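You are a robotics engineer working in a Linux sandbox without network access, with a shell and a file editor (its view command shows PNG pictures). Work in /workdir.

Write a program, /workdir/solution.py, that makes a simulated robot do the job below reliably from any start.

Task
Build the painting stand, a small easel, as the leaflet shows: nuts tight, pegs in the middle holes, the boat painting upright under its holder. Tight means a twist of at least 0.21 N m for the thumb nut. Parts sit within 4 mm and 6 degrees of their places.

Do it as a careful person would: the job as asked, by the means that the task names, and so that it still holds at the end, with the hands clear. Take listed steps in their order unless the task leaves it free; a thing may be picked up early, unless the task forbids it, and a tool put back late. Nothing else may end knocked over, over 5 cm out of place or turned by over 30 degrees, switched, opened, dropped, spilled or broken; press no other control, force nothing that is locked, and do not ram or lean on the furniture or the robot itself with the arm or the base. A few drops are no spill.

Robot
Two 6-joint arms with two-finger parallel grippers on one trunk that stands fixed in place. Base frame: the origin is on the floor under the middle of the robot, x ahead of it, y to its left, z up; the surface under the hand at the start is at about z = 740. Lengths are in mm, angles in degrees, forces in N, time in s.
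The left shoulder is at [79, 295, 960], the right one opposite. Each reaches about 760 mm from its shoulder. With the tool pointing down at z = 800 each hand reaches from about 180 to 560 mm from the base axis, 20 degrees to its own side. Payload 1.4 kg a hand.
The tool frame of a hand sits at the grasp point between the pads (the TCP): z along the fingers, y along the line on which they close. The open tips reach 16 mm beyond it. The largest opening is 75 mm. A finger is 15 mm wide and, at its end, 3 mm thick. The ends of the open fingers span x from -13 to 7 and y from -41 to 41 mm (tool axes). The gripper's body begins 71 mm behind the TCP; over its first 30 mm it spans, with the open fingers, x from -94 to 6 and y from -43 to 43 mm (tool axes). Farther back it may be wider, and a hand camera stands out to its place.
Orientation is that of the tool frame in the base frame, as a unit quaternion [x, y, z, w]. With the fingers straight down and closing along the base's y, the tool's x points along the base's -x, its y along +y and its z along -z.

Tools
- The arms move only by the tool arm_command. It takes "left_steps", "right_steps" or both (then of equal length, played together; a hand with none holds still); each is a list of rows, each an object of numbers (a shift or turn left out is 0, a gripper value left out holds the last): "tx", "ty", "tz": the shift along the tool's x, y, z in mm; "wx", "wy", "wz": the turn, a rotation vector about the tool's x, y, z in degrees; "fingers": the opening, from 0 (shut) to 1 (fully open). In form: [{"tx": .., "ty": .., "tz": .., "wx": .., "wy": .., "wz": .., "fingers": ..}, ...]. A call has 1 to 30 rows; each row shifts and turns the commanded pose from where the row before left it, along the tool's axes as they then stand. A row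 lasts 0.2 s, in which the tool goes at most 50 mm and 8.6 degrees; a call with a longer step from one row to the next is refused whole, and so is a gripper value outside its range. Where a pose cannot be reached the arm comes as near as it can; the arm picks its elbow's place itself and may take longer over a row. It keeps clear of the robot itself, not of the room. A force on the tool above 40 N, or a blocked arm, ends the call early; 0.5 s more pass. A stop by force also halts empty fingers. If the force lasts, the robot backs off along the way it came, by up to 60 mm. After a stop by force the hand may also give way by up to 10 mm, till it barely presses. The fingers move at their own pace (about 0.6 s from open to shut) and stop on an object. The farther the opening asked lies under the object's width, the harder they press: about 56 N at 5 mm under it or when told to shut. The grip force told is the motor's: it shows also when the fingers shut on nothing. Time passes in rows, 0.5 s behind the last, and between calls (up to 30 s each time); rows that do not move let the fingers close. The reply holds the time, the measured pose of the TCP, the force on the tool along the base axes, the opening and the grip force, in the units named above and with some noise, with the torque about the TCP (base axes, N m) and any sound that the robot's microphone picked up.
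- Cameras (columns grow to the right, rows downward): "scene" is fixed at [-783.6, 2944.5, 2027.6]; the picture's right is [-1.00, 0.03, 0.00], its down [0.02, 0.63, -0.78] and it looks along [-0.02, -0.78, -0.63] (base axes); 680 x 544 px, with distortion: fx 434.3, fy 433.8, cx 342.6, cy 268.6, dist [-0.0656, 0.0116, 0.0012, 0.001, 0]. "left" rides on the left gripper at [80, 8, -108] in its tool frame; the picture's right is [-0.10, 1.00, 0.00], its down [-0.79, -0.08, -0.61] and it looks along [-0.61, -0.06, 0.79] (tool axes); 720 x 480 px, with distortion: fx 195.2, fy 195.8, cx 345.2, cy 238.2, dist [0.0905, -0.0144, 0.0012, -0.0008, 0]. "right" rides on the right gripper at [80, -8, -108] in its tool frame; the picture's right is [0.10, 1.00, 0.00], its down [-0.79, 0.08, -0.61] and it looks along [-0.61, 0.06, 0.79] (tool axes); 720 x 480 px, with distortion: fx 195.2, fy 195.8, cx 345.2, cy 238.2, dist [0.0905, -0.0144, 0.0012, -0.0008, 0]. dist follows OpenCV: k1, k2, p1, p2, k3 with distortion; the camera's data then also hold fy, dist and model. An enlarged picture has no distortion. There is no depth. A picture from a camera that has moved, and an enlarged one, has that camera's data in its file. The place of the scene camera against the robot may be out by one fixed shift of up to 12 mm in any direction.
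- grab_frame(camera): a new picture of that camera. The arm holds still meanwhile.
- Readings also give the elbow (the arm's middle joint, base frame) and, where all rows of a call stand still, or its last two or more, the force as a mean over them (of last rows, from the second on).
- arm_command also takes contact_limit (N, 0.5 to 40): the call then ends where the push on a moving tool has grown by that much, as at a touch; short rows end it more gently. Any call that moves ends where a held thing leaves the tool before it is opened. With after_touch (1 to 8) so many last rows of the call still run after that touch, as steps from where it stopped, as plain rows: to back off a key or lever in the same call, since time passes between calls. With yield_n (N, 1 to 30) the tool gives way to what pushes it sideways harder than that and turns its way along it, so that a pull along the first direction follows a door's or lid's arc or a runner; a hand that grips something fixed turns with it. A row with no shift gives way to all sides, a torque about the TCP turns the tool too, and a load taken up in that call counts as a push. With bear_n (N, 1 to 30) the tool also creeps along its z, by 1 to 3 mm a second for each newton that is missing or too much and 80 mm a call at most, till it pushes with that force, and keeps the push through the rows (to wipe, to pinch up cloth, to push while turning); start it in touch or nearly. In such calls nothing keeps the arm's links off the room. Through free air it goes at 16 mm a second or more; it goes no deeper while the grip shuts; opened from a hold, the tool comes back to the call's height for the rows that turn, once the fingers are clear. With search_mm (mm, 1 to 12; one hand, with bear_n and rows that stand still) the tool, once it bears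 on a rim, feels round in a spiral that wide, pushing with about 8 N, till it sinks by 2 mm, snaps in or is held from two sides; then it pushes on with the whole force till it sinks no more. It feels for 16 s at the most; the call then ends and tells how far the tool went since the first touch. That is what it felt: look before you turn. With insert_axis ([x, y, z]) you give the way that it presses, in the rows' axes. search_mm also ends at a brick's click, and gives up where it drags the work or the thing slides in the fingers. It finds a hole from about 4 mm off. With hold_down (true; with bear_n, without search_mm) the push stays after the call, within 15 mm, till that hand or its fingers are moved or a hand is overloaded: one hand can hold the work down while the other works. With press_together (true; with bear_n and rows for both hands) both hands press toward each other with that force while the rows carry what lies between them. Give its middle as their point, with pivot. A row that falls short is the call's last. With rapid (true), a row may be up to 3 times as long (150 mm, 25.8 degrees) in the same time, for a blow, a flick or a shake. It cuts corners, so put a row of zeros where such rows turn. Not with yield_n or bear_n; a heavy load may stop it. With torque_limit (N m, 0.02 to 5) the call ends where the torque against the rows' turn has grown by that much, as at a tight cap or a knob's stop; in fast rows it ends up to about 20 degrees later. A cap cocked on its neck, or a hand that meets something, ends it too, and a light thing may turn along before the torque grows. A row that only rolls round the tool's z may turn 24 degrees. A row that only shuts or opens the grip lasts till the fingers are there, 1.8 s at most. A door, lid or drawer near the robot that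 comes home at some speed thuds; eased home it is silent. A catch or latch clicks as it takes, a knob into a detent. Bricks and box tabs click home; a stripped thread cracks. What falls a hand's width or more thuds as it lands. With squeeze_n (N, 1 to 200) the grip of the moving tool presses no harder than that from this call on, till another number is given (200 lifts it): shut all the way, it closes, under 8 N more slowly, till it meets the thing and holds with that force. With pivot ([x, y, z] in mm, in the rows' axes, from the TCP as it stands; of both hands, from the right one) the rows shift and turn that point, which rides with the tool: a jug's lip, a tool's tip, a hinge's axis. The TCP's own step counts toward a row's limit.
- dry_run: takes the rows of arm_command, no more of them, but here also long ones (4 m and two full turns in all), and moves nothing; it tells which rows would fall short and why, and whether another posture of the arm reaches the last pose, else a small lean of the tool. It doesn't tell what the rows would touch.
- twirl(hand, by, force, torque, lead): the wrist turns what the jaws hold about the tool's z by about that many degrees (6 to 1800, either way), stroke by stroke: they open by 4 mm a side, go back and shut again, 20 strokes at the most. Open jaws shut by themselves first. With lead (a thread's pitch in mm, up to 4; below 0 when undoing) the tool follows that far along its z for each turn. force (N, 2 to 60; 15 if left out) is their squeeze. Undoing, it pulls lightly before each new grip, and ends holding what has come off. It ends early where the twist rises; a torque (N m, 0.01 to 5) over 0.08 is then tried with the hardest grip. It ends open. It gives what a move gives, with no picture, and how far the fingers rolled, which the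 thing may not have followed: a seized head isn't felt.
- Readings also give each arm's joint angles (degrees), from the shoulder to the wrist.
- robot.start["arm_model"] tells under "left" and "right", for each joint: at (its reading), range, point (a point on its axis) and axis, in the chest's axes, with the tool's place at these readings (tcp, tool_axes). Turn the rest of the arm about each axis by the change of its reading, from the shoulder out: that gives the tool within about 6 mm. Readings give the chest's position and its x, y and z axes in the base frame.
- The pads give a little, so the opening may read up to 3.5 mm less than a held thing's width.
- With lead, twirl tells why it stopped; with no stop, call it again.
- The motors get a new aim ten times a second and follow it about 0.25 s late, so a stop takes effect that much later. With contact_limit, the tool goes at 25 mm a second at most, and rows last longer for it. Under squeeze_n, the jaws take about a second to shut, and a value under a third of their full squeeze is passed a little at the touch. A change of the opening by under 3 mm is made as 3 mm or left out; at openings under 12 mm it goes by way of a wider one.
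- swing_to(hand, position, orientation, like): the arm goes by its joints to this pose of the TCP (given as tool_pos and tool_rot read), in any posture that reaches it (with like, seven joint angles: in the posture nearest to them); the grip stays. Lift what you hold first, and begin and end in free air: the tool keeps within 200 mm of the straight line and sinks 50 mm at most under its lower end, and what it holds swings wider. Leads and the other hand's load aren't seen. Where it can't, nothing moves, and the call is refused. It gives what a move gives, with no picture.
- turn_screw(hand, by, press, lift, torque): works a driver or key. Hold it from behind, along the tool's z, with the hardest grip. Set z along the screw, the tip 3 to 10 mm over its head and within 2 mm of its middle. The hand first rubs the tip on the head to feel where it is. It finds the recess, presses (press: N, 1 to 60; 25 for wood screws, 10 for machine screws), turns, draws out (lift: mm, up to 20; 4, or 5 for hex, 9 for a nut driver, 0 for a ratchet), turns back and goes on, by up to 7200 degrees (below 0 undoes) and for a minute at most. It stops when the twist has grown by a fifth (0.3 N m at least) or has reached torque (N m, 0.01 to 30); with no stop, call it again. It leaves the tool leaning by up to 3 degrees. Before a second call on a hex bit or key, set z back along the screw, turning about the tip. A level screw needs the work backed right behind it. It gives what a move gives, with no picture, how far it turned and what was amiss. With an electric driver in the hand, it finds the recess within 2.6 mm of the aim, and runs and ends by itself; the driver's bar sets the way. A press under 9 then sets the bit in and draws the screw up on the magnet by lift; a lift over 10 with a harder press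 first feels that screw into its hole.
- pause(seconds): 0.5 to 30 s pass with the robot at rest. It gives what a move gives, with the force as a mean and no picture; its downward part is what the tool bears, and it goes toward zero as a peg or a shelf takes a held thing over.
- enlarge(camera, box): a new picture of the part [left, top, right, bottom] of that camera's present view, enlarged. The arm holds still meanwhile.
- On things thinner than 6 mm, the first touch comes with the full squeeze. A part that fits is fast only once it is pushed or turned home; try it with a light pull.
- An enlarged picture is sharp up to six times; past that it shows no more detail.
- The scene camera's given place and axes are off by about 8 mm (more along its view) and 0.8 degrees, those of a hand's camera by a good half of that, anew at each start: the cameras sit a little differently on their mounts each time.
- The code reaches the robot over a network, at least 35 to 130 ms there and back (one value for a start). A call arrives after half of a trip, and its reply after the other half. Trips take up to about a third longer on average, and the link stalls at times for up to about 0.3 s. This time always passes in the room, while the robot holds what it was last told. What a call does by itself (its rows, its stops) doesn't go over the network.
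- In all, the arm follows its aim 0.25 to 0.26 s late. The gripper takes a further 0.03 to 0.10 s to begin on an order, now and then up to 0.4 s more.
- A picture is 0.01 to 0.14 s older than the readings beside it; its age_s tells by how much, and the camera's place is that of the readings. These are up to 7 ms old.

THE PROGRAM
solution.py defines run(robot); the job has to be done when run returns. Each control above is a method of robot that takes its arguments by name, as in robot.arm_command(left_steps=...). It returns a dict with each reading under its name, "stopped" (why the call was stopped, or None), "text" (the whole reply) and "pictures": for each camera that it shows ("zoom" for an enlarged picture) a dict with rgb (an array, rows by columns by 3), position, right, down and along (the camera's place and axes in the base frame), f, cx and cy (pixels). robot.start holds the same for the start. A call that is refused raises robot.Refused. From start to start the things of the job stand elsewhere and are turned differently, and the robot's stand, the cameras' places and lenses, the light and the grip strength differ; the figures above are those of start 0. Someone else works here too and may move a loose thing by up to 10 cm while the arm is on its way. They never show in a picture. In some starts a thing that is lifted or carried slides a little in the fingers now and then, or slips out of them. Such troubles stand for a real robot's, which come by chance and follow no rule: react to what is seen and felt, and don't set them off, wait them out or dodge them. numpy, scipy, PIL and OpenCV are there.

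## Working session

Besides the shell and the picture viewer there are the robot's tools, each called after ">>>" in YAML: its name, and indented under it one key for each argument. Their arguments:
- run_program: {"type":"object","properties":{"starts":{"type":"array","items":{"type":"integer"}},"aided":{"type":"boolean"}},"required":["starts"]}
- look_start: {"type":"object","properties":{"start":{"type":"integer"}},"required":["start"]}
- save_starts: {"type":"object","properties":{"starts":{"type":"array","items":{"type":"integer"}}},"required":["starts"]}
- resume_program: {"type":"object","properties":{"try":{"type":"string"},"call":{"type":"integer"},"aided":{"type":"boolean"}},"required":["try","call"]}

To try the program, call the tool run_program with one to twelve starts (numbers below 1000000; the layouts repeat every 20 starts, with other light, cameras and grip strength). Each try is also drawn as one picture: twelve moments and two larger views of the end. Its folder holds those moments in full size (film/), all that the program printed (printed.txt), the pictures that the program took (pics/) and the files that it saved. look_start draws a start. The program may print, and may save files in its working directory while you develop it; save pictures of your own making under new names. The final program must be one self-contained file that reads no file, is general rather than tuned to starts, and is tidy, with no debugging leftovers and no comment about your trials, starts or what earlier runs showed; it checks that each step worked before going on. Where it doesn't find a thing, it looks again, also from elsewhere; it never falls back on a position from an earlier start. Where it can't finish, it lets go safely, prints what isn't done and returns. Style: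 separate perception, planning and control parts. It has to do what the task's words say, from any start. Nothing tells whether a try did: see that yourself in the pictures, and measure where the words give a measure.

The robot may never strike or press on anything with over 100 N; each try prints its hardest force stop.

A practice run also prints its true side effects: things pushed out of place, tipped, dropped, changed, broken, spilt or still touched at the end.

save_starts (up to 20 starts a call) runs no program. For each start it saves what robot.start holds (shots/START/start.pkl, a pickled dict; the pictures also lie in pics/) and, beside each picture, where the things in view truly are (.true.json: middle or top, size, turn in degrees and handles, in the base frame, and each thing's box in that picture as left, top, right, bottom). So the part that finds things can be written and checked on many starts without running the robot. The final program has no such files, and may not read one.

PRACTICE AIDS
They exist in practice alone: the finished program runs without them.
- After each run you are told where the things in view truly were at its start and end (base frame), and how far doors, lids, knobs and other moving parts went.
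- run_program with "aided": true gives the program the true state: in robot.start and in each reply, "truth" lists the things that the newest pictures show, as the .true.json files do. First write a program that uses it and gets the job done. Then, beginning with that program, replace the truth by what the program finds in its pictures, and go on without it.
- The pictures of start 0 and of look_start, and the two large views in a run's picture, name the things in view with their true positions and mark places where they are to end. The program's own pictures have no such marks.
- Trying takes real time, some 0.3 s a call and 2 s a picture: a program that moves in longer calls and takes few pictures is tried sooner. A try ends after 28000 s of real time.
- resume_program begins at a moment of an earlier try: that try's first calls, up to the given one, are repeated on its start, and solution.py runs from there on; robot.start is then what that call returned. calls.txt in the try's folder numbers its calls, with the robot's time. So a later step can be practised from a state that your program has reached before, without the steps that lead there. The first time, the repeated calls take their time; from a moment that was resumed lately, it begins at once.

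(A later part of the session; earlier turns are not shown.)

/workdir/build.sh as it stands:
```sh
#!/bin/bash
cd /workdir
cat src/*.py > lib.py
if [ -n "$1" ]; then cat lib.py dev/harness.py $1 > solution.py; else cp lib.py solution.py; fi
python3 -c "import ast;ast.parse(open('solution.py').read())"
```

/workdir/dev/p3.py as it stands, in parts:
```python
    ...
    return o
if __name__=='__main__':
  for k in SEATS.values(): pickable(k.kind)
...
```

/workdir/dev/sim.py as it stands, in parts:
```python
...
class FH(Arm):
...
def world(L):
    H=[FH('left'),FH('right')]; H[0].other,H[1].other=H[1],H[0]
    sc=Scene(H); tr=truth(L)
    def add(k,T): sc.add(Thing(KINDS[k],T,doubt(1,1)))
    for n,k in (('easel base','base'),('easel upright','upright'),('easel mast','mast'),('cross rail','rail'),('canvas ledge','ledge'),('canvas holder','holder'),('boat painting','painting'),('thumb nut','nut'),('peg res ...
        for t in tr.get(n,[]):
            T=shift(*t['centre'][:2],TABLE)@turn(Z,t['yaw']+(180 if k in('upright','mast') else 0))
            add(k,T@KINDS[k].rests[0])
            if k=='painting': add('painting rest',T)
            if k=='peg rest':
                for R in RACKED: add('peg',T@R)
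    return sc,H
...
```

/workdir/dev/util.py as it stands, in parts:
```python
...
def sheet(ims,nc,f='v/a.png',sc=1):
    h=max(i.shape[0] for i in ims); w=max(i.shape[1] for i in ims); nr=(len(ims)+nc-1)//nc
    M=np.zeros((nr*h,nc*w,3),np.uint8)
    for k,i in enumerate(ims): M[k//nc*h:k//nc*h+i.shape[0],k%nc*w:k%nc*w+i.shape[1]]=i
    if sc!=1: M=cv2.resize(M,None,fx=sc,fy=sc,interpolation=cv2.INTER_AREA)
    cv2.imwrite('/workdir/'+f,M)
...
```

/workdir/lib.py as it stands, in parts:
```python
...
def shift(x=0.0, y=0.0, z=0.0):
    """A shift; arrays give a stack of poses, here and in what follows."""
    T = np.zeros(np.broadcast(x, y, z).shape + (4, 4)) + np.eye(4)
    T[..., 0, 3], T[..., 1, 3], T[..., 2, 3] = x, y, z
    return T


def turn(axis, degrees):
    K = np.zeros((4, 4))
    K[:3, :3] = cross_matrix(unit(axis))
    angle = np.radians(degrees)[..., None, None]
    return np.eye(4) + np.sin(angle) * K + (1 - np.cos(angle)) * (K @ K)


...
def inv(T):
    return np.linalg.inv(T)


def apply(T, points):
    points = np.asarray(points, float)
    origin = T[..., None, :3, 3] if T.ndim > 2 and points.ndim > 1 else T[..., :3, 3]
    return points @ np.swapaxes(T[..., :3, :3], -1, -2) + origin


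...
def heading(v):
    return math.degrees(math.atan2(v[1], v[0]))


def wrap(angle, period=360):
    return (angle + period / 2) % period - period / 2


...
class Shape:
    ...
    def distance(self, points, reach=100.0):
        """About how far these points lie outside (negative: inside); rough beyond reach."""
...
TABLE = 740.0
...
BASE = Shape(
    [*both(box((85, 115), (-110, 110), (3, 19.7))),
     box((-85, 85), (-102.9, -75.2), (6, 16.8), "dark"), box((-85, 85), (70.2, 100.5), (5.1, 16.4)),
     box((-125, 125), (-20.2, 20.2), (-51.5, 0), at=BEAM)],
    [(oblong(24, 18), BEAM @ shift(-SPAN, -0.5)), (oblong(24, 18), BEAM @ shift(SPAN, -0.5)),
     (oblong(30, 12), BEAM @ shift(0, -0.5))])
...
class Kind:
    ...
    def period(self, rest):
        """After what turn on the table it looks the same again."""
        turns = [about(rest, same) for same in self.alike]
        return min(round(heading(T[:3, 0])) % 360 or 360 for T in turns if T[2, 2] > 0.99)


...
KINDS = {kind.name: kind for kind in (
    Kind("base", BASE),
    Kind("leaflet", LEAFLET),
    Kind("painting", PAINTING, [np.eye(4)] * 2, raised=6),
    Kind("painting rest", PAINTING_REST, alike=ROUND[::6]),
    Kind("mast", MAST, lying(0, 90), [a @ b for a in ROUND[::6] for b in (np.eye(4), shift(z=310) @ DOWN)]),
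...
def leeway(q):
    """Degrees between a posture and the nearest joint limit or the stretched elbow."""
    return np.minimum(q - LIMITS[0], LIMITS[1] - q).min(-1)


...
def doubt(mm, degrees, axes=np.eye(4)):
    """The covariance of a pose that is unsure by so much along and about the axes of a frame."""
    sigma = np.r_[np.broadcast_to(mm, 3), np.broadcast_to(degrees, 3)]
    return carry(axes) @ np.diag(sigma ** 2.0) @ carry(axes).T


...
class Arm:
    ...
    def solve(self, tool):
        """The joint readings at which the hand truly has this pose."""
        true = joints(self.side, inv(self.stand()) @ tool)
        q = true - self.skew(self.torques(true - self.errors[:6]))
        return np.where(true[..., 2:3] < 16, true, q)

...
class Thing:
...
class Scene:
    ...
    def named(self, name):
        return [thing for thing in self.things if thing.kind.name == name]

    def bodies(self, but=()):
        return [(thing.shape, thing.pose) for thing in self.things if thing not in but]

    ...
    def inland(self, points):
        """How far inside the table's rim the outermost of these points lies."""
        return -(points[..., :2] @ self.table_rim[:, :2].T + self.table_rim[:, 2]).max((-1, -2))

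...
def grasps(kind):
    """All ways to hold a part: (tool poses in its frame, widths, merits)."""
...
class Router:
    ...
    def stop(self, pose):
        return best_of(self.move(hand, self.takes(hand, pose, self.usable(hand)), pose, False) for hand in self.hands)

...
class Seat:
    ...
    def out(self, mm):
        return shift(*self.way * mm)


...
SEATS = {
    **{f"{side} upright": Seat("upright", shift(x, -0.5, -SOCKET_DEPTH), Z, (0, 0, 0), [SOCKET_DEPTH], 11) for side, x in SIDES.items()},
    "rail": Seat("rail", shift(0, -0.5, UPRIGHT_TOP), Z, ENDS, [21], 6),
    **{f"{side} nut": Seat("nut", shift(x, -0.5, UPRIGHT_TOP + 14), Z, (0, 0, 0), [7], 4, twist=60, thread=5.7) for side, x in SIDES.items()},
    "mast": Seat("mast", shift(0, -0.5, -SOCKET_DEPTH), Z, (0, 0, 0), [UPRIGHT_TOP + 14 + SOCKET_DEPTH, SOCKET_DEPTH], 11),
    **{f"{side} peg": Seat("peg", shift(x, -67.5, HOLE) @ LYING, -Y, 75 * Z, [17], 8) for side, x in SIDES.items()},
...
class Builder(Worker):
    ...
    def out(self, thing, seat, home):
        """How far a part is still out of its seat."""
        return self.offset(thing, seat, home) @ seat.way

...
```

```bash
cd /workdir && cat src/30_arm.py src/46_find.py; sed -n 1,175p src/44_estimate.py
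```

```text
# =============================================================================
# The robot's build
# =============================================================================

SIDE = {"left": 1, "right": -1}
LIMITS = np.array([[-148, -88, 26, -88, 2, -118], [173, 118, 175, 88, 178, 118]], float)
UPPER_ARM, FOREARM, WRIST, HAND = 264.0, (245.0, 60.0), 74.0, (44.0, 166.3)
REACHES = np.array([8.0, 8, 7, 4.5, 4, 3])        # mm that the hand moves for a degree of each joint
WIDEST = 75.0
PAD = np.array([-1.0, 0.0, 8.0])                 # the middle of the pads, in the tool frame
TRUNK = Shape([box((-300, 162), (-440, 440), (790, 859), "robot"), box((-80, 60), (-60, 60), (859, 1800), "robot"),
               *(box((15, 108), (y - 45, y + 45), (859, 1000), "robot") for y in (-300, 300))])

# Balls (x, y, z, radius) that cover the upper arm, forearm, wrist, palm, gripper and one finger.
LINK_BALLS = [np.array(balls, float) for balls in (
    [(0, 0, 150, 48), (0, 0, 210, 48), (0, 0, 264, 54)],
    [(x, 0, 60, 44) for x in (35, 90, 140, 190)] + [(245, 0, 60, 50)],
    [(0, 0, -35, 40), (50, 0, -25, 40), (62, 0, -74, 42)],
    [(0, 0, 0, 40)],
    [(x, y, -82, 22) for x in (-78, -55, -33, -10) for y in (-27, 0, 27)]
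    + [(-44, 0, -110, 35), (-44, 0, -138, 35), (10, 0, -124, 22), (45, 0, -124, 24), (86, 0, -121, 30)])]
ARM_BALLS, BODY_BALLS = 8, sum(map(len, LINK_BALLS))
FINGER_BALLS = np.array([
    (5.5, 1.2, 14.5, 1.5), (1, 1.2, 14.5, 1.5), (-4, 1.2, 14.5, 1.5), (5, 2, 7, 2), (-3, 2, 7, 2), (-10, 2, 7, 2),
    (4, 2.5, -2, 3), (-7, 2.5, -2, 3), (-17, 2.5, -2, 3), (3, 4, -12, 4), (-11, 4, -12, 4), (-25, 4, -13, 4),
    (0, 7, -25, 7), (-20, 7, -25, 7), (-40, 7, -27, 7), (-4, 11, -41, 11), (-30, 11, -41, 11), (-57, 11, -43, 11),
    (-7, 15, -57, 15), (-32, 15, -57, 15), (-57, 15, -57, 15), (-83, 15, -58, 14)])


def tool_pose(position, yaw=0.0, pitch=0.0, roll=0.0):
    """A hand that points down, raised by pitch toward the heading yaw, and rolled."""
    return shift(*position) @ turn(Z, yaw) @ turn(Y, -np.asarray(pitch)) @ DOWN @ turn(Z, roll)


def links(side, q):
    """The frames of shoulder, elbow, wrist, palm and TCP at these six joint angles."""
    q = np.moveaxis(q, -1, 0)
    shoulder = shift(60, 300 * side, 960) @ turn(Z, -side * q[0]) @ shift(20) @ turn(Y, q[1])
    elbow = shoulder @ shift(z=UPPER_ARM) @ turn(Y, q[2] - 90)
    wrist = elbow @ shift(FOREARM[0], 0, FOREARM[1]) @ turn(Y, q[3] - 90)
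    palm = wrist @ shift(z=-WRIST) @ turn(X, side * (q[4] - 90))
    return shoulder, elbow, wrist, palm, palm @ turn(Z, side * q[5]) @ (shift(-HAND[0], 0, -HAND[1]) @ DOWN)


def joints(side, tool):
    """The joint angles, elbow up, that give this pose of the TCP; beyond reach the elbow is straight."""
    palm = apply(tool, (-HAND[0], 0, -HAND[1])) - (60, 300 * side, 960)
    yaw = np.arctan2(palm[..., 1], palm[..., 0])
    turned = turn(Z, -np.degrees(yaw)) @ tool
    pitch = np.arctan2(turned[..., 0, 2], -turned[..., 2, 2])
    sway = np.arcsin(np.clip(turned[..., 1, 2], -1, 1))
    far = np.hypot(palm[..., 0], palm[..., 1]) - 20 - WRIST * np.sin(pitch)
    high = palm[..., 2] + WRIST * np.cos(pitch)
    a, b = UPPER_ARM, math.hypot(*FOREARM)
    c = np.clip(np.hypot(far, high), 30, a + b - 1e-6)
    lift = np.arctan2(far, high) - np.arccos((a * a + c * c - b * b) / (2 * a * c))
    bend = np.pi - np.arccos((a * a + b * b - c * c) / (2 * a * b)) + math.atan2(FOREARM[1], FOREARM[0])
    roll = np.arctan2(turned[..., 1, 0], turned[..., 1, 1])
    return np.degrees(np.stack([-side * yaw, lift, bend, np.pi - pitch - lift - bend,
                                np.pi / 2 + side * sway, -side * roll], -1))


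def leeway(q):
    """Degrees between a posture and the nearest joint limit or the stretched elbow."""
    return np.minimum(q - LIMITS[0], LIMITS[1] - q).min(-1)


def balls(frames, opening, load=np.zeros((0, 3))):
    """Centres and radii of balls that cover an arm and the points of its load (tool frame)."""
    tool, sets = frames[-1], list(zip(frames, LINK_BALLS))
    sets += [(tool @ shift(y=s * np.asarray(opening) / 2), FINGER_BALLS * (1, s, 1, 1)) for s in (-1, 1)]
    sets.append((tool, np.c_[load, np.zeros(len(load))]))
    return np.concatenate([apply(T, own[:, :3]) for T, own in sets], -2), np.concatenate([own[:, 3] for _, own in sets])


@functools.lru_cache(maxsize=None)
def gripper(opening):
    """The shapes of the two fingers and of the gripper's body, in the tool frame."""
    sections = [(16, -5, 0, 2.1), (-9.5, -24.5, 0, 6), (-48, -75, 2.6, 21.2)]
    rims = [[(x, opening / 2 + y, z) for x in (back, 7) for y in (inner, outer)] for z, back, inner, outer in sections]
    fingers = [Solid(np.array(a + b) * (1, s, 1), "robot") for a, b in zip(rims, rims[1:]) for s in (-1, 1)]
    slides = [box((-95, 9), (s * opening / 2, s * (opening / 2 + 29)), (-66, -45), "robot") for s in (-1, 1)]
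    return Shape(fingers), Shape([*slides, box((-94, 9), (-45, 45), (-88, -56), "robot"),
                                  box((-74, -14), (-30, 30), (-200, -88), "robot")])


# =============================================================================
# Perception: finding parts anywhere on the table
# =============================================================================

def materials(view, bodies):
    """How likely each pixel is to show each material, judged against the table's colour;
    "open" is where these (shape, pose) bodies do not hide the view."""
    tones = cv2.GaussianBlur(view.tones, (0, 0), 1.0)
    coarse = tones[2::4, 2::4]
    pixels = np.dstack(np.meshgrid(np.arange(coarse.shape[1]), np.arange(coarse.shape[0]))) * 4 + 2
    hidden = np.isfinite(trace(bodies, view.pose[:3, 3], view.rays(pixels))[0]).reshape(coarse.shape[:2])
    yellow = coarse[..., 1] + coarse[..., 2] / 2
    table = np.median(coarse[yellow > np.percentile(yellow, 92) - 0.4], axis=0)
    odds = {}
    for name in ("wood", "dark", "brass", "table", "paper", "sea"):
        miss = (tones - table - np.subtract(TONES[name], TONES["table"]).astype(np.float32)) / SPREAD_OF_TONES
        odds[name] = (1 + (miss * miss).sum(2) / 4) ** -4
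    total = sum(odds.values())
    shown = ~ndimage.binary_dilation(hidden, iterations=2)
    odds["timber"] = odds["wood"] + odds["dark"]
    return {"open": cv2.resize(shown.astype(np.float32), tuple(view.size)), **{name: odds[name] / total for name in odds}}


def signature(shape, rest):
    """Groups of probes (material, height, points, inside) that tell a resting part from above."""
    corners = apply(rest, shape.corners)[:, :2]
    middle, half = (corners.max(0) + corners.min(0)) / 2, np.ptp(corners, axis=0) / 2
    grid = middle + np.dstack(np.meshgrid(*(np.arange(-(h // 2) - 6, h // 2 + 7) * 2 for h in half), indexing="ij"))
    eye = np.r_[middle, 1e5]
    share, solid, _ = shape.cast(apply(inv(rest), eye), (np.c_[grid.reshape(-1, 2), np.zeros(grid.size // 2)] - eye) @ rest[:3, :3])
    hit = np.isfinite(share).reshape(grid.shape[:2])
    height = np.where(hit, 1e5 * (1 - share.reshape(hit.shape)), 0)
    tone = np.array([body.tone for body in shape.solids], object)[solid].reshape(hit.shape)
    pale = "timber" if (tone[hit] == "dark").any() else "brass" if (tone[hit] == "brass").any() else "wood"
    apart, nearest = ndimage.distance_transform_edt(~hit, 2, return_indices=True)
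    level = np.round(height[tuple(nearest)] / 5) * 5
    inner = hit & (tone != "steel") & (ndimage.maximum_filter(height, 3) - ndimage.minimum_filter(height, 3) < 6)
    zone = np.trunc((grid - middle) / (half - np.minimum(12, half / 2.5))).clip(-1, 1)
    zone = np.where(half > 20, zone, zone * ~hit[..., None])
    groups = {}
    for cell in zip(*np.nonzero(inner | (np.abs(apart - 7) < 1.5))):
        material = "dark" if hit[cell] and tone[cell] == "dark" else pale
        if hit[cell] or np.abs(zone[cell]).sum() < 2 or half.min() > 20:
            groups.setdefault((material, level[cell], bool(hit[cell]), *zone[cell]), []).append(grid[cell])
    return [(material, z, np.array(points)[np.linspace(0, len(points) - 1, 2 + min(len(points) // 30, 4)).astype(int)], inside)
            for (material, z, inside, *_), points in groups.items() if len(points) > 3]


def agreement(probes, shares):
    """One score from how well each group of probes is borne out; the worst groups count most."""
    lacks = [[1 / (0.1 + share) for probe, share in zip(probes, shares) if probe[3] == inside] for inside in (True, False)]
    return math.prod(len(lack) / sum(lack) - 0.1 for lack in lacks)


class Chart:
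    """What some views show of each material at any height, laid out over the table."""

    PITCH = 3.0

    def __init__(self, views, low=(90, -660), high=(930, 720), unseen=0.3):
        self.views, self.low, self.unseen = views, np.array(low, float), unseen
        for view in views:
            view.refresh()
        self.grid = np.dstack(np.meshgrid(*(np.arange(a, b, self.PITCH) for a, b in zip(low, high)), indexing="ij"))
        self.levels, self.layers = {}, {}

    def level(self, view, z):
        """The pixels in which a view shows the cells at this height, and how well."""
        if (view, z) not in self.levels:
            points = np.dstack([self.grid, np.full(self.grid.shape[:2], TABLE + z)])
            pixels = view.project(points).astype(np.float32)
            rays = view.pose[:3, 3] - points
            weight = 400 ** 2 * np.maximum(rays[..., 2], 60) / np.linalg.norm(rays, axis=2) ** 3
            self.levels[view, z] = pixels, cv2.remap(view.materials["open"], pixels, None, cv2.INTER_LINEAR) * weight
        return self.levels[view, z]

    def layer(self, material, z, inside=True):
        """How likely each cell is to hold this material at that height or, not inside, to be clear of it."""
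        if (material, z, inside) not in self.layers:
            total, weights = self.unseen * 0.03, 0.03
            for view in self.views:
                pixels, weight = self.level(view, z)
                seen = cv2.remap(view.materials[material], pixels, None, cv2.INTER_LINEAR)
                if not inside:
                    below, known = self.level(view, 0)
                    seen = 1 - np.minimum(seen, cv2.remap(view.materials[material], below, None, cv2.INTER_LINEAR) + (known == 0))
                total, weights = total + seen * weight, weights + weight
            self.layers[material, z, inside] = (total / weights).astype(np.float32)
        return self.layers[material, z, inside]

    def score(self, probes, spot):
        """How well a signature is borne out at one pose on the table."""
        return agreement(probes, [
            ndimage.map_coordinates(self.layer(material, z, inside), ((points @ spot[:2, :2].T + spot[:2, 3] - self.low) / self.PITCH).T,
                                    order=1, mode="nearest").mean() for material, z, points, inside in probes])

    def candidates(self, probes, period=360, count=25):
        """The best places for a signature, best first: (score, pose on the table)."""
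        radius = max(np.linalg.norm(points, axis=1).max() for _, _, points, _ in probes)
        pad, (rows, cols) = int(radius / self.PITCH) + 2, self.grid.shape[:2]
        layers = [np.pad(self.layer(material, z, inside), pad, constant_values=0.3) for material, z, _, inside in probes]
        yaws = np.linspace(0, period, math.ceil(period / np.clip(600 / radius, 4, 15)), endpoint=False)
        scores = np.zeros((len(yaws), rows, cols), np.float32)
        for score, yaw in zip(scores, yaws):
            groups = [np.round(points @ turn(Z, yaw)[:2, :2].T / self.PITCH).astype(int) + pad for _, _, points, _ in probes]
            score[:] = agreement(probes, [sum(layer[i:i + rows, j:j + cols] for i, j in cells) / len(cells)
                                          for layer, cells in zip(layers, groups)])
        found = []
        for _ in range(count):
            k, i, j = np.unravel_index(scores.argmax(), scores.shape)
            found.append((float(scores[k, i, j]), shift(*self.grid[i, j], TABLE) @ turn(Z, yaws[k])))
            n = int(np.clip(radius / 3, 15, 33) / self.PITCH)
            scores[np.abs(wrap(yaws - yaws[k], period)) < 45, max(i - n, 0):i + n + 1, max(j - n, 0):j + n + 1] = 0
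        return found


# =============================================================================
# Perception: where the hands and the things truly are, from all sightings
# =============================================================================

SHAKE = doubt(0.5, 0.15)                         # how far a hand is off in ways that are not learnt


class Arm:
    """The true pose of a hand at given readings. Its errors are learnt from pictures:
    joint zeros, the stand's shift and tilt, the joints' give under weight, the camera's seat."""

    USUAL = np.r_[np.zeros(11), 0.05, 0.03, 0.35, 0.8, 0.0, np.zeros(6)]
    SPREAD = np.r_[1.0, 1.0, 1.5, 3.0, 3.0, 3.0, 12, 12, 12, 0.8, 0.8, 0.04, 0.06, 0.3, 0.5, 0.7, 3, 3, 5, 0.5, 0.5, 0.5]
    WEIGHTS = np.array([0.0137, 0.0098, 0.0044, 0.0039, 0.0078])
    CENTRES = [(0, 0, 130), (120, 0, 55), (0, 0, -50), (0, 0, -10), (-25, 0, -95)]

    def __init__(self, side, seat):
        self.side, self.seat = side, seat
        self.root = shift(60, 300 * side, 960)
        self.errors = self.USUAL.copy()
        self.q, self.width = np.zeros(6), WIDEST

    def axes(self, frames):
        """A point on the axis of each joint but the first, and its direction."""
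        shoulder, elbow, wrist, palm = frames[:4]
        ways = [T[..., :3, 1] for T in (shoulder, elbow, wrist)] + [self.side * palm[..., :3, k] for k in (0, 2)]
        return np.stack([T[..., :3, 3] for T in (shoulder, elbow, wrist, palm, palm)], -2), np.stack(ways, -2)

    def torques(self, q):
        """Gravity's torque in N m on all joints but the first."""
        frames = links(self.side, q)
        points, ways = self.axes(frames)
        beyond = np.triu(np.ones((5, 5))) * self.WEIGHTS
        centres = np.stack([apply(T, centre) for T, centre in zip(frames, self.CENTRES)], -2)
        levers = beyond @ centres - beyond.sum(1)[:, None] * points
        return levers[..., 0] * ways[..., 1] - levers[..., 1] * ways[..., 0]

    def stand(self):
        return about(self.root, from_step(np.r_[self.errors[6:11], 0]))

    def skew(self, torques):
        """By how much the joints truly stand off their readings."""
        return self.errors[:6] + np.insert(self.errors[11:16] * torques, 0, 0, axis=-1)

    def frames(self, q):
        stand = self.stand()
        return [stand @ T for T in links(self.side, q + self.skew(self.torques(q)))]

    def tool(self, q=None):
        return self.frames(self.q if q is None else q)[-1]

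    def mount(self):
        """The camera's pose in the tool frame."""
        return self.seat @ from_step(self.errors[16:])

    def solve(self, tool):
        """The joint readings at which the hand truly has this pose."""
        true = joints(self.side, inv(self.stand()) @ tool)
        q = true - self.skew(self.torques(true - self.errors[:6]))
        return np.where(true[..., 2:3] < 16, true, q)

    def slopes(self, q):
        """The tool's steps (base frame) for a unit of each error."""
        stand, torques = self.stand(), self.torques(q)
        points, ways = self.axes(links(self.side, q + self.skew(torques)))
        points, ways = np.vstack([self.root[:3, 3], points]), np.vstack([-self.side * Z, ways])
        screws = carry(stand) @ np.c_[np.radians(np.cross(points, ways)), ways].T
        return np.hstack([screws, carry(stand @ self.root)[:, :5], screws[:, 1:] * torques, np.zeros((6, 6))])

    def camera_slopes(self, q):
        return np.hstack([self.slopes(q)[:, :16], carry(self.tool(q) @ self.mount())])


class Shot(View):
    """A view from a hand's camera, with how both arms stood."""

    def __init__(self, picture, arm, arms):
        super().__init__(picture, None)
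        self.arm = arm
        self.postures, self.widths = {a: a.q for a in arms}, {a: round(a.width) for a in arms}
        self.refresh()

    def refresh(self):
        """Place the camera and the grippers by what is now known of the arms' errors."""
        self.tools = {arm: arm.tool(q) for arm, q in self.postures.items()}
        self.pose = self.tools[self.arm] @ self.arm.mount()
        self.grippers = [(shape, tool) for arm, tool in self.tools.items() for shape in gripper(self.widths[arm])]

    def materials(self):
        return materials(self, self.grippers)


class Place:
    """Where something is: in the base frame, or in the tool frame of the arm that carries it."""

    def __init__(self, pose, covariance, carrier=None):
        self.pose, self.first_covariance, self.carrier = pose, covariance, carrier

    def pose_in(self, shot):
        return shot.tools[self.carrier] @ self.pose if self.carrier else self.pose


class Estimator:
    """A Kalman filter over both arms' errors and the places that it tracks."""

    def __init__(self, arms):
        self.arms, self.places = list(arms), []
        self.spread = np.tile(Arm.SPREAD, len(arms))
        self.covariance = np.diag(self.spread ** 2)

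    def span(self, item):
        n = len(Arm.SPREAD)
        if item in self.arms:
            return np.arange(n) + n * self.arms.index(item)
        return np.arange(6) + len(self.spread) + 6 * self.places.index(item)

    def track(self, place):
        self.places.append(place)
        self.covariance = block_diag(self.covariance, place.first_covariance)

    def forget(self, place):
        self.covariance = np.delete(np.delete(self.covariance, self.span(place), 0), self.span(place), 1)
        self.places.remove(place)

    def loosen(self, item, covariance):
        self.covariance[np.ix_(self.span(item), self.span(item))] += covariance

    def slopes(self, shot, place):
        """How a place seems to step in a shot for a step of each unknown, and of the camera alone."""
        back = carry(inv(place.pose_in(shot)))
        slopes = np.zeros((6, len(self.covariance)))
        slopes[:, self.span(shot.arm)] = -back @ shot.arm.camera_slopes(shot.postures[shot.arm])
        if place.carrier:
            slopes[:, self.span(place.carrier)] += back @ place.carrier.slopes(shot.postures[place.carrier])
        if place in self.places:
            slopes[:, self.span(place)] = np.eye(6)
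        return slopes, back @ carry(shot.tools[shot.arm]) * (place.carrier is not shot.arm)

    def expected(self, shot, place):
        """The covariance of where a shot will show a place."""
        slopes, shaken = self.slopes(shot, place)
        return slopes @ self.covariance @ slopes.T + 4 * shaken @ SHAKE @ shaken.T + place.first_covariance * (place not in self.places)

    def update(self, shot, fits):
        """Take in what one shot shows of some places; fits is {place: Fit}."""
        for arm in self.arms:
            self.loosen(arm, np.diag(0.01 * Arm.SPREAD) ** 2)
        seen = {place: inv(shot.pose) @ fit.pose for place, fit in fits.items()}
        information = block_diag(*(fit.information for fit in fits.values()))
        rough = block_diag(*(doubt(0.15, 0.1, inv(fit.pose) @ shot.pose @ shift(z=200)) for fit in fits.values()))
        unity, moved = np.eye(len(rough)), np.zeros(len(self.covariance))
        for _ in range(2):
            slopes, shaken = (np.vstack(part) for part in zip(*(self.slopes(shot, place) for place in fits)))
            miss = np.concatenate([to_step(inv(place.pose_in(shot)) @ shot.pose @ seen[place]) for place in fits]) + slopes @ moved
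            noise, due = rough + shaken @ SHAKE @ shaken.T, slopes @ self.covariance @ slopes.T
            surprise = miss @ np.linalg.solve(unity + information @ (due + noise), information) @ miss
            damping = 1 + surprise / (15 * len(fits))
            gain = self.covariance @ slopes.T @ np.linalg.solve(damping * unity + information @ (due + damping * noise), information)
            self.move(gain @ miss - moved)
            moved = gain @ miss
            shot.refresh()
        self.covariance -= gain @ slopes @ self.covariance
        self.covariance = (self.covariance + self.covariance.T) / 2
        return surprise

    def move(self, step):
        for arm in self.arms:
            arm.errors = arm.errors + step[self.span(arm)]
        for place in self.places:
            place.pose = place.pose @ from_step(step[self.span(place)])
```

```bash
cd /workdir && cat dev/p4.py; cat dev/util.py; cat > dev/lay.py <<'E'
from sim import *
import matplotlib; matplotlib.use('Agg'); import matplotlib.pyplot as plt
f,ax=plt.subplots(4,5,figsize=(20,13))
for L,a in enumerate(ax.ravel()):
    sc,H=world(L)
    for t in sc.things:
        for s in t.shape.solids:
            p=apply(t.pose,s.corners)[:,:2]; h=ConvexHull(p); p=p[h.vertices]
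            a.fill(-p[:,1],p[:,0],color={'nut':'r','peg rest':'b','painting rest':'b','leaflet':'0.8','holder':'g','rail':'m','ledge':'c'}.get(t.kind.name,'orange'),alpha=.7)
    a.plot([-125,125,125,-125,-125],[240,240,460,460,240],'k:'); a.set_xlim(-620,620); a.set_ylim(150,850); a.set_aspect('equal'); a.set_title(L)
plt.tight_layout(); plt.savefig('../v/a.png',dpi=80)
E
cd dev && ../build.sh && cd /workdir/dev && python3 lay.py
```

```text
from p3 import *
def row(x,y,yaw):
    site=shift(x,y,TABLE)@turn(Z,yaw); sc=Scene(H); e=Thing(KINDS['base'],site,doubt(1,1)); sc.add(e); o=''
    for name,seat in SEATS.items():
        t=Thing(seat.kind,shift(400,-420,TABLE)@seat.kind.rests[0],doubt(1,1)); r=Router(sc,H,t); g=seat.goal(site); best=-9
        for h in H:
            m,wh=r.ends(h,g,pickable(seat.kind)); k=np.isfinite(m)
            if k.any():
                P=g.poses[wh[k]]; T=r.tools[k]
                lw=np.min([leeway(h.solve(shift(*g.entry*s)@P@turn(Z,a)@T)) for s,a in ((0,0),(0,g.twist),(1,g.twist),(.5,g.twist))],0); best=max(best,lw.max())
        if name in('rail','left nut','right nut','holder') or best<12: o+=f'{name[0]}{best:.0f}'
        e.shape=e.shape.joined(seat.kind.shape,seat.pose)
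    return o.ljust(16)
for k in SEATS.values(): pickable(k.kind)
for x in map(int,sys.argv[1:]):
    for y in (-120,-80,-40,0,40,80,120):
      print(x,y,*[row(x,y,yaw) for yaw in (-90,-97,-105)],flush=True)
import sys,json,glob,pickle,time
sys.path.insert(0,'/workdir')
from lib import *
np.set_printoptions(precision=2,suppress=True,linewidth=170)
def loadview(f):
    f=f[:-4] if f.endswith('.png') else f
    p=json.load(open(f+'.json')); p['rgb']=cv2.imread(f+'.png')[...,::-1]
    return View(p,frame(p['right'],p['along'],p['position']))
def draw(view,outs,sc=1,cols=((0,255,0),(255,0,255),(255,255,0),(0,0,255))):
    im=cv2.resize(np.ascontiguousarray(view.rgb[...,::-1]),None,fx=sc,fy=sc,interpolation=cv2.INTER_CUBIC)
    for k,o in enumerate(outs):
        for p,t in zip(o.pixels,o.along):
            a=((p-t*1.2+.5)*sc-.5)*16; b=((p+t*1.2+.5)*sc-.5)*16
            cv2.line(im,tuple(a.astype(int)),tuple(b.astype(int)),cols[k%len(cols)],1,cv2.LINE_AA,4)
    return im
def sheet(ims,nc,f='v/a.png',sc=1):
    h=max(i.shape[0] for i in ims); w=max(i.shape[1] for i in ims); nr=(len(ims)+nc-1)//nc
    M=np.zeros((nr*h,nc*w,3),np.uint8)
    for k,i in enumerate(ims): M[k//nc*h:k//nc*h+i.shape[0],k%nc*w:k%nc*w+i.shape[1]]=i
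    if sc!=1: M=cv2.resize(M,None,fx=sc,fy=sc,interpolation=cv2.INTER_AREA)
    cv2.imwrite('/workdir/'+f,M)
def rd(r,h):
    T=shift(*r[h+'_tool_pos']); T[:3,:3]=Rotation.from_quat(r[h+'_tool_rot']).as_matrix(); return T
def camof(p): return frame(p['right'],p['along'],p['position'])
def cal3():
    c=pickle.load(open('/workdir/v/cal3.pkl','rb')); arms={}
    for h in SIDE: arms[h]=Arm(SIDE[h],c[h][0]); arms[h].errors=c[h][1]
    return arms
def calview(arms,h,p):
    q=joints(SIDE[h],camof(p)@inv(arms[h].seat)); return View(p,arms[h].tool(q)@arms[h].mount())
def rectify(v,F,xs,ys,res,grid=10):
    gx,gy=np.meshgrid(np.arange(xs[0],xs[1],1/res),np.arange(ys[0],ys[1],1/res))
    uv=v.project(apply(F,np.dstack([gx,gy,0*gx]))).astype(np.float32)
    im=cv2.remap(np.ascontiguousarray(v.rgb[...,::-1]),uv[...,0],uv[...,1],cv2.INTER_CUBIC)
    im=(255*(im/255.)**.7).astype(np.uint8); o=im.copy()
    for x in range(int(np.ceil(xs[0]/grid))*grid,int(xs[1]),grid):
        u=int((x-xs[0])*res); cv2.line(o,(u,0),(u,9999),(0,255,0) if x else (0,0,255),1); cv2.putText(im,str(x),(u+1,10),0,.35,(255,0,0),1);cv2.putText(o,str(x),(u+1,10),0,.35,(255,0,0),1)
    for y in range(int(np.ceil(ys[0]/grid))*grid,int(ys[1]),grid):
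        u=int((y-ys[0])*res); cv2.line(o,(0,u),(9999,u),(0,255,0) if y else (0,0,255),1); cv2.putText(im,str(y),(1,u-1),0,.35,(255,0,0),1);cv2.putText(o,str(y),(1,u-1),0,.35,(255,0,0),1)
    return cv2.addWeighted(im,.7,o,.3,0)
def truth(s):
    d={}
    for f in sorted(glob.glob(f'/workdir/shots/{s}/pics/*.true.json')):
        for t in json.load(open(f))['things']:
            l=d.setdefault(t['name'],[])
            if not any(np.allclose(t['centre'],o['centre'],atol=2) for o in l): l.append(t)
    return d
SURV={int(f.split('start')[1].split('/')[0]):f for f in sorted(glob.glob('/workdir/runs/01[12]_start*/log.pkl'))}
def surv(s):
    log,seats=pickle.load(open(SURV[s],'rb')); arms={n:Arm(SIDE[n],seats[n]) for n in SIDE}
    return arms,log
def mkview(arms,l):
    a=arms[l[0]]; a.q=joints(a.side,camof(l[3])@inv(a.seat)); return View(l[3],a.tool()@a.mount())Traceback (most recent call last):
  File "/workdir/dev/lay.py", line 2, in <module>
    import matplotlib; matplotlib.use('Agg'); import matplotlib.pyplot as plt
    ^^^^^^^^^^^^^^^^^
ModuleNotFoundError: No module named 'matplotlib'
```

```bash
cd /workdir/dev && cat > lay.py <<'E'
from sim import *
def plan(sc,title,s=.3):
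    im=np.full((int(720*s),int(1240*s),3),255,np.uint8); P=lambda p:np.c_[(620-p[:,1])*s,(870-p[:,0])*s].round().astype(np.int32)
    for t in sc.things:
        for so in t.shape.solids:
            p=apply(t.pose,so.corners)[:,:2]; p=p[ConvexHull(p).vertices]
            cv2.fillPoly(im,[P(p)],{'nut':(0,0,255),'peg rest':(255,0,0),'painting rest':(255,0,0),'leaflet':(200,200,200),'holder':(0,160,0),'rail':(255,0,255),'ledge':(200,200,0),'base':(120,190,230)}.get(t.kind.name,(0,100,200)))
    cv2.polylines(im,[P(np.array([[240,-125],[240,125],[460,125],[460,-125]]))],True,(0,0,0)); cv2.putText(im,str(title),(5,20),0,.6,(0,0,0)); im[-1]=0; im[:,-1]=0
    return im
if __name__=='__main__': sheet([plan(world(L)[0],L) for L in range(20)],4)
E
python3 lay.py; cat p3.py
```

```text
from sim import *
H=[FH('left'),FH('right')]; H[0].other,H[1].other=H[1],H[0]
UP={}
def pickable(kind):
    if kind not in UP:
        sc=Scene(H); ok=0
        for yaw in range(0,360,30):
            t=Thing(kind,shift(400,-250,TABLE)@turn(Z,yaw)@kind.rests[bool(kind.raised)],doubt(1,1)); ok=ok|Router(sc,H,t).usable(H[1])
        UP[kind]=ok.astype(bool); T=kind.rests[0]@grasps(kind)[0][UP[kind]]; print(kind.name,UP[kind].sum(),np.degrees(np.arccos(-T[:,2,2].max())).round())
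    return UP[kind]
def site_row(x,y,yaw):
    site=shift(x,y,TABLE)@turn(Z,yaw); sc=Scene(H); e=Thing(KINDS['base'],site,doubt(1,1)); sc.add(e); o=''
    for name,seat in SEATS.items():
        t=Thing(seat.kind,shift(400,-420,TABLE)@seat.kind.rests[0],doubt(1,1)); r=Router(sc,H,t)
        v=[r.ends(h,seat.goal(site),pickable(seat.kind))[0].max() for h in H]
        c='b' if min(v)>0 else 'l' if v[0]>0 else 'r' if v[1]>0 else '-'
        o+=c.upper() if max(v)>4.5 else c
        e.shape=e.shape.joined(seat.kind.shape,seat.pose)
    return o
if __name__=='__main__':
  for k in SEATS.values(): pickable(k.kind)
  for x in map(int,sys.argv[1:]):
    for y in (-80,-40,0,40,80):
      print(x,y,*[site_row(x,y,yaw) for yaw in (-90,-100,-110,-120,-135)],flush=True)
```

View /workdir/v/a.png

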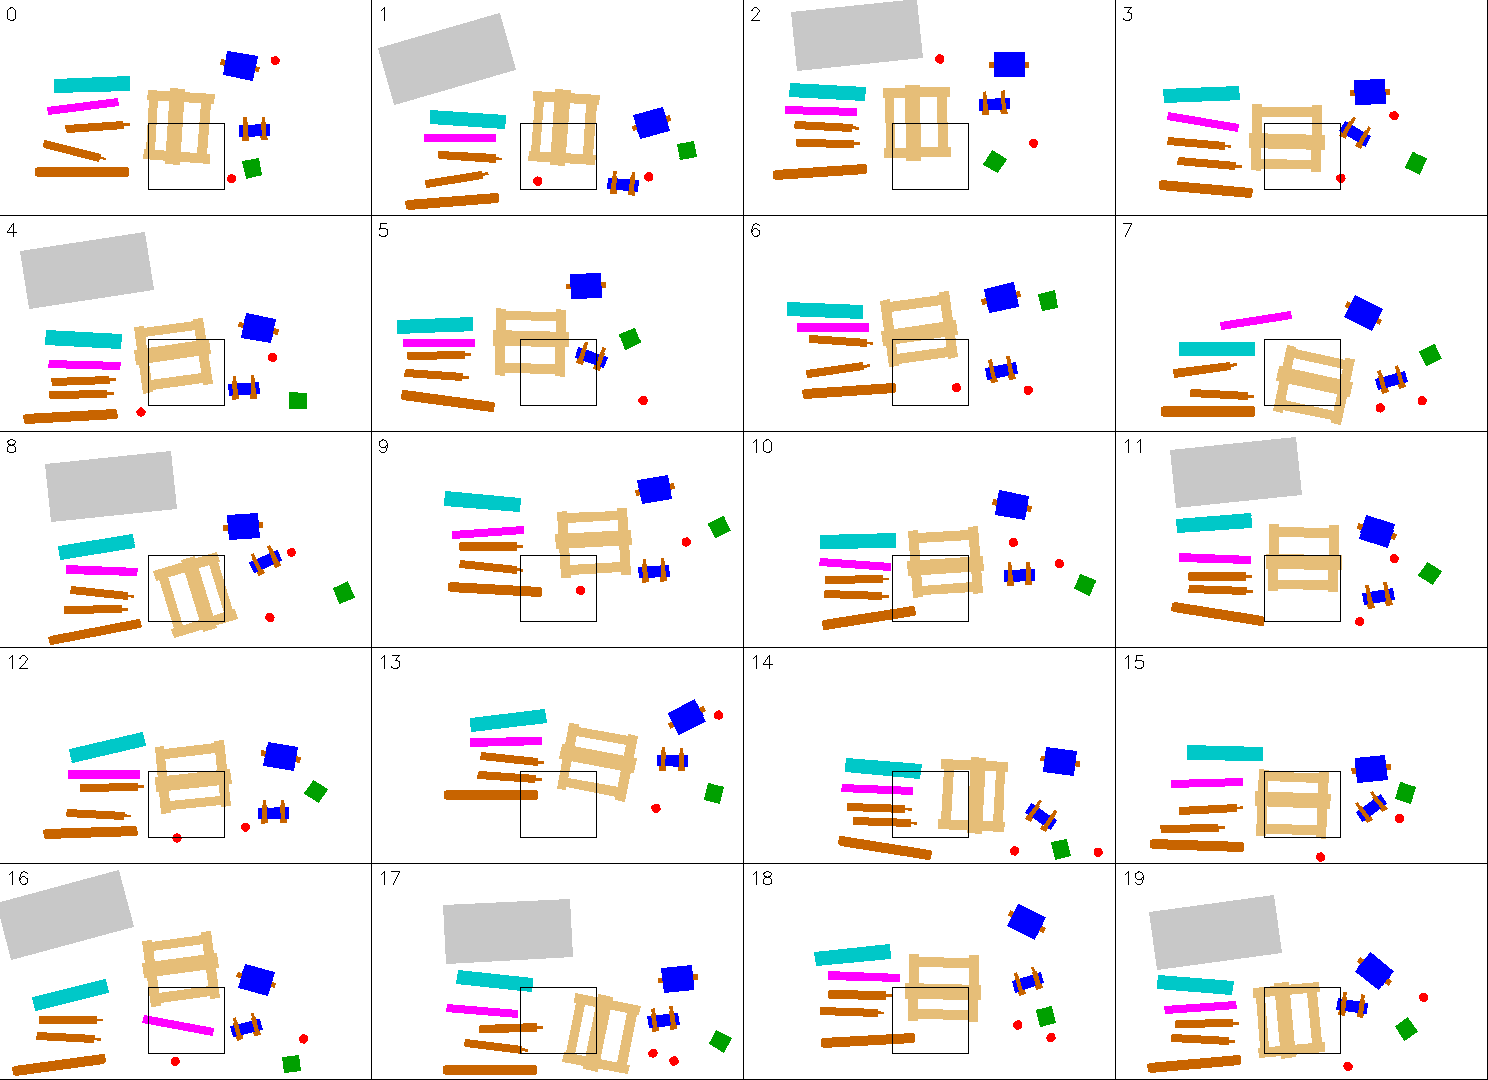

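```bash
cd /workdir && cat > src/66_spots.py <<'E'


# =============================================================================
# Planning: free spots on the table
# =============================================================================

STAYING = ("leaflet", "painting", "painting rest", "peg", "peg rest")     # not to be moved out of the way
CLEAR = 12.0                                      # mm that the base needs all round


def elbow_room(scene, thing, poses, reach=120.0, taken=()):
    """How far a thing at each of these poses stays from the others, from the (shape, pose)
    places that are taken, and inside the table's rim."""
    points = apply(poses, thing.shape.points)
    room = np.minimum(scene.inland(points) + 20, reach)
    flat = np.concatenate([points, points * (1, 1, 0) + (0, 0, TABLE + 10)], 1)
    for shape, pose in [*scene.bodies(but=(thing,)), *taken]:
        room = np.minimum(room, shape.distance(apply(inv(pose), flat), reach).min(1))
    return room


def stops_for(scene, thing, taken=(), count=8):
    """(pose, merit) for laying a thing down on its way: a few well spread spots, in all turns."""
    x, y = (a.ravel() for a in np.meshgrid(np.arange(250, 541, 36), np.arange(-460, 461, 40)))
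    rest, stops = thing.kind.rests[bool(thing.kind.raised)], []
    for yaw in range(0, thing.kind.period(rest), 30):
        poses = shift(x, y, TABLE) @ turn(Z, yaw) @ rest
        room = elbow_room(scene, thing, poses, 70, taken)
        merit = np.where(room > 22, room / 25 - np.abs(x - 400) / 150 - np.abs(np.abs(y) - 230) / 300, -np.inf)
        for _ in range(count):
            k = merit.argmax()
            if np.isfinite(merit[k]):
                stops.append((poses[k], merit[k]))
                merit[np.hypot(x - x[k], y - y[k]) < 110] = -np.inf
    return sorted(stops, key=lambda stop: -stop[1])


def beside(sites, thing):
    """How far a thing lies from the ground that the base covers at each of these sites."""
    points = apply(inv(sites), apply(thing.pose, thing.shape.points))[..., :2]
    return np.linalg.norm(np.maximum(np.abs(points) - BASE.size[:2] / 2, 0), axis=-1).min(-1)


def ease(hands, sites, seat, tilt):
    """The leeway of the joints at a seat, for a part that was picked with the tool tilted so far at most."""
    tools = grasps(seat.kind)[0]
    tools = seat.out(seat.travel) @ seat.pose @ tools[tools[:, 2, 2] < -math.cos(math.radians(tilt))]
    return np.max([leeway(hand.solve(sites[:, None] @ tools)).max(1) for hand in hands], axis=0)


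def site_merit(scene, hands, sites):
    """How well the base would stand at each site: facing the robot, its top within reach, with room around it."""
    merit = sum(np.minimum(ease(hands, sites, SEATS[name], tilt) - 12, 0) for name, tilt in (("rail", 31), ("holder", 41)))
    merit -= np.abs(wrap(np.degrees(np.arctan2(sites[:, 1, 0], sites[:, 0, 0])) + 90)) / 8
    merit -= np.abs(sites[:, 0, 3] - 355) / 25 + np.abs(sites[:, 1, 3]) / 60
    for thing in scene.things:
        room = beside(sites, thing)
        if thing.kind.name in STAYING:
            merit -= np.where(room < CLEAR, 100, np.maximum(70 - room, 0) / 15)
        elif thing.kind.name != "base":
            merit -= np.where(room < CLEAR, 3, np.maximum(40 - room, 0) / 20)
    return merit


def building_sites(scene, hands):
    """Sites for the base and their merits, the best first."""
    x, y, yaw = (a.ravel() for a in np.meshgrid(np.arange(325, 396, 14), np.arange(-180, 181, 15), np.arange(-104, -75, 7)))
    sites = shift(x, y, TABLE) @ turn(Z, yaw)
    merit = site_merit(scene, hands, sites)
    order = np.argsort(-merit)
    return sites[order], merit[order]
E
cat > dev/p5.py <<'E'
from sim import *
from lay import plan
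ims=[]
for L in range(20):
    sc,H=world(L); e=sc.named('base')[0]; t0=time.time()
    if L==5: sc.add(Thing(KINDS['nut'],shift(668,8,TABLE),doubt(1,1)))
    S,m=building_sites(sc,H); s=S[0]
    print(L,round(time.time()-t0,1),s[:2,3],round(heading(s[:3,0])),m[0].round(1),'now',site_merit(sc,H,e.pose[None]).round(1),[ease(H,S[:1],SEATS[n],t).round()[0] for n,t in(('rail',31),('holder',41))],[t.kind.name for t in sc.things if t is not e and beside(s,t)<CLEAR])
    e.place.pose=s; ims.append(plan(sc,L,.22))
sheet(ims,5)
E
./build.sh && cd dev && OMP_NUM_THREADS=1 python3 p5.py
```

```text
0 3.2 [325.  30.] -97 -2.9 now [-16.4] [np.float64(25.0), np.float64(12.0)] []
1 2.8 [353.  15.] -104 -5.1 now [-16.7] [np.float64(27.0), np.float64(14.0)] ['nut']
2 2.8 [353.   0.] -76 -1.8 now [-28.7] [np.float64(26.0), np.float64(14.0)] []
3 3.0 [325.  45.] -76 -7.1 now [-13.9] [np.float64(28.0), np.float64(16.0)] []
4 2.8 [367.  60.] -97 -2.8 now [-26.7] [np.float64(19.0), np.float64(12.0)] []
5 2.8 [381. 120.] -90 -6.6 now [-35.5] [np.float64(13.0), np.float64(15.0)] []
6 2.9 [353.  30.] -104 -8.3 now [-38.2] [np.float64(27.0), np.float64(14.0)] ['mast', 'nut']
7 2.5 [325. -15.] -83 -2.5 now [-23.5] [np.float64(25.0), np.float64(12.0)] []
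8 2.7 [325. -15.] -83 -2.6 now [-16.] [np.float64(25.0), np.float64(12.0)] []
9 2.6 [353. -90.] -90 -6.9 now [-39.2] [np.float64(15.0), np.float64(12.0)] ['nut']
10 2.8 [353. -60.] -83 -5.4 now [-20.9] [np.float64(21.0), np.float64(13.0)] ['mast']
11 2.7 [353.   0.] -104 -3.3 now [-34.7] [np.float64(26.0), np.float64(14.0)] []
12 2.7 [367. -15.] -104 -4.3 now [-34.9] [np.float64(24.0), np.float64(12.0)] []
13 2.8 [ 353. -105.] -90 -2.1 now [-28.9] [np.float64(15.0), np.float64(14.0)] []
14 2.7 [ 353. -120.] -90 -2.7 now [-14.3] [np.float64(15.0), np.float64(15.0)] []
15 2.7 [325.  15.] -83 -3.1 now [-23.5] [np.float64(24.0), np.float64(12.0)] []
16 2.8 [367.  90.] -90 -5.5 now [-36.3] [np.float64(13.0), np.float64(12.0)] ['rail']
17 2.8 [ 353. -105.] -90 -2.3 now [-21.6] [np.float64(15.0), np.float64(14.0)] []
18 2.8 [353. -90.] -83 -3.2 now [-35.6] [np.float64(20.0), np.float64(15.0)] []
19 3.0 [367.  60.] -97 -6.5 now [-13.5] [np.float64(19.0), np.float64(12.0)] []
```

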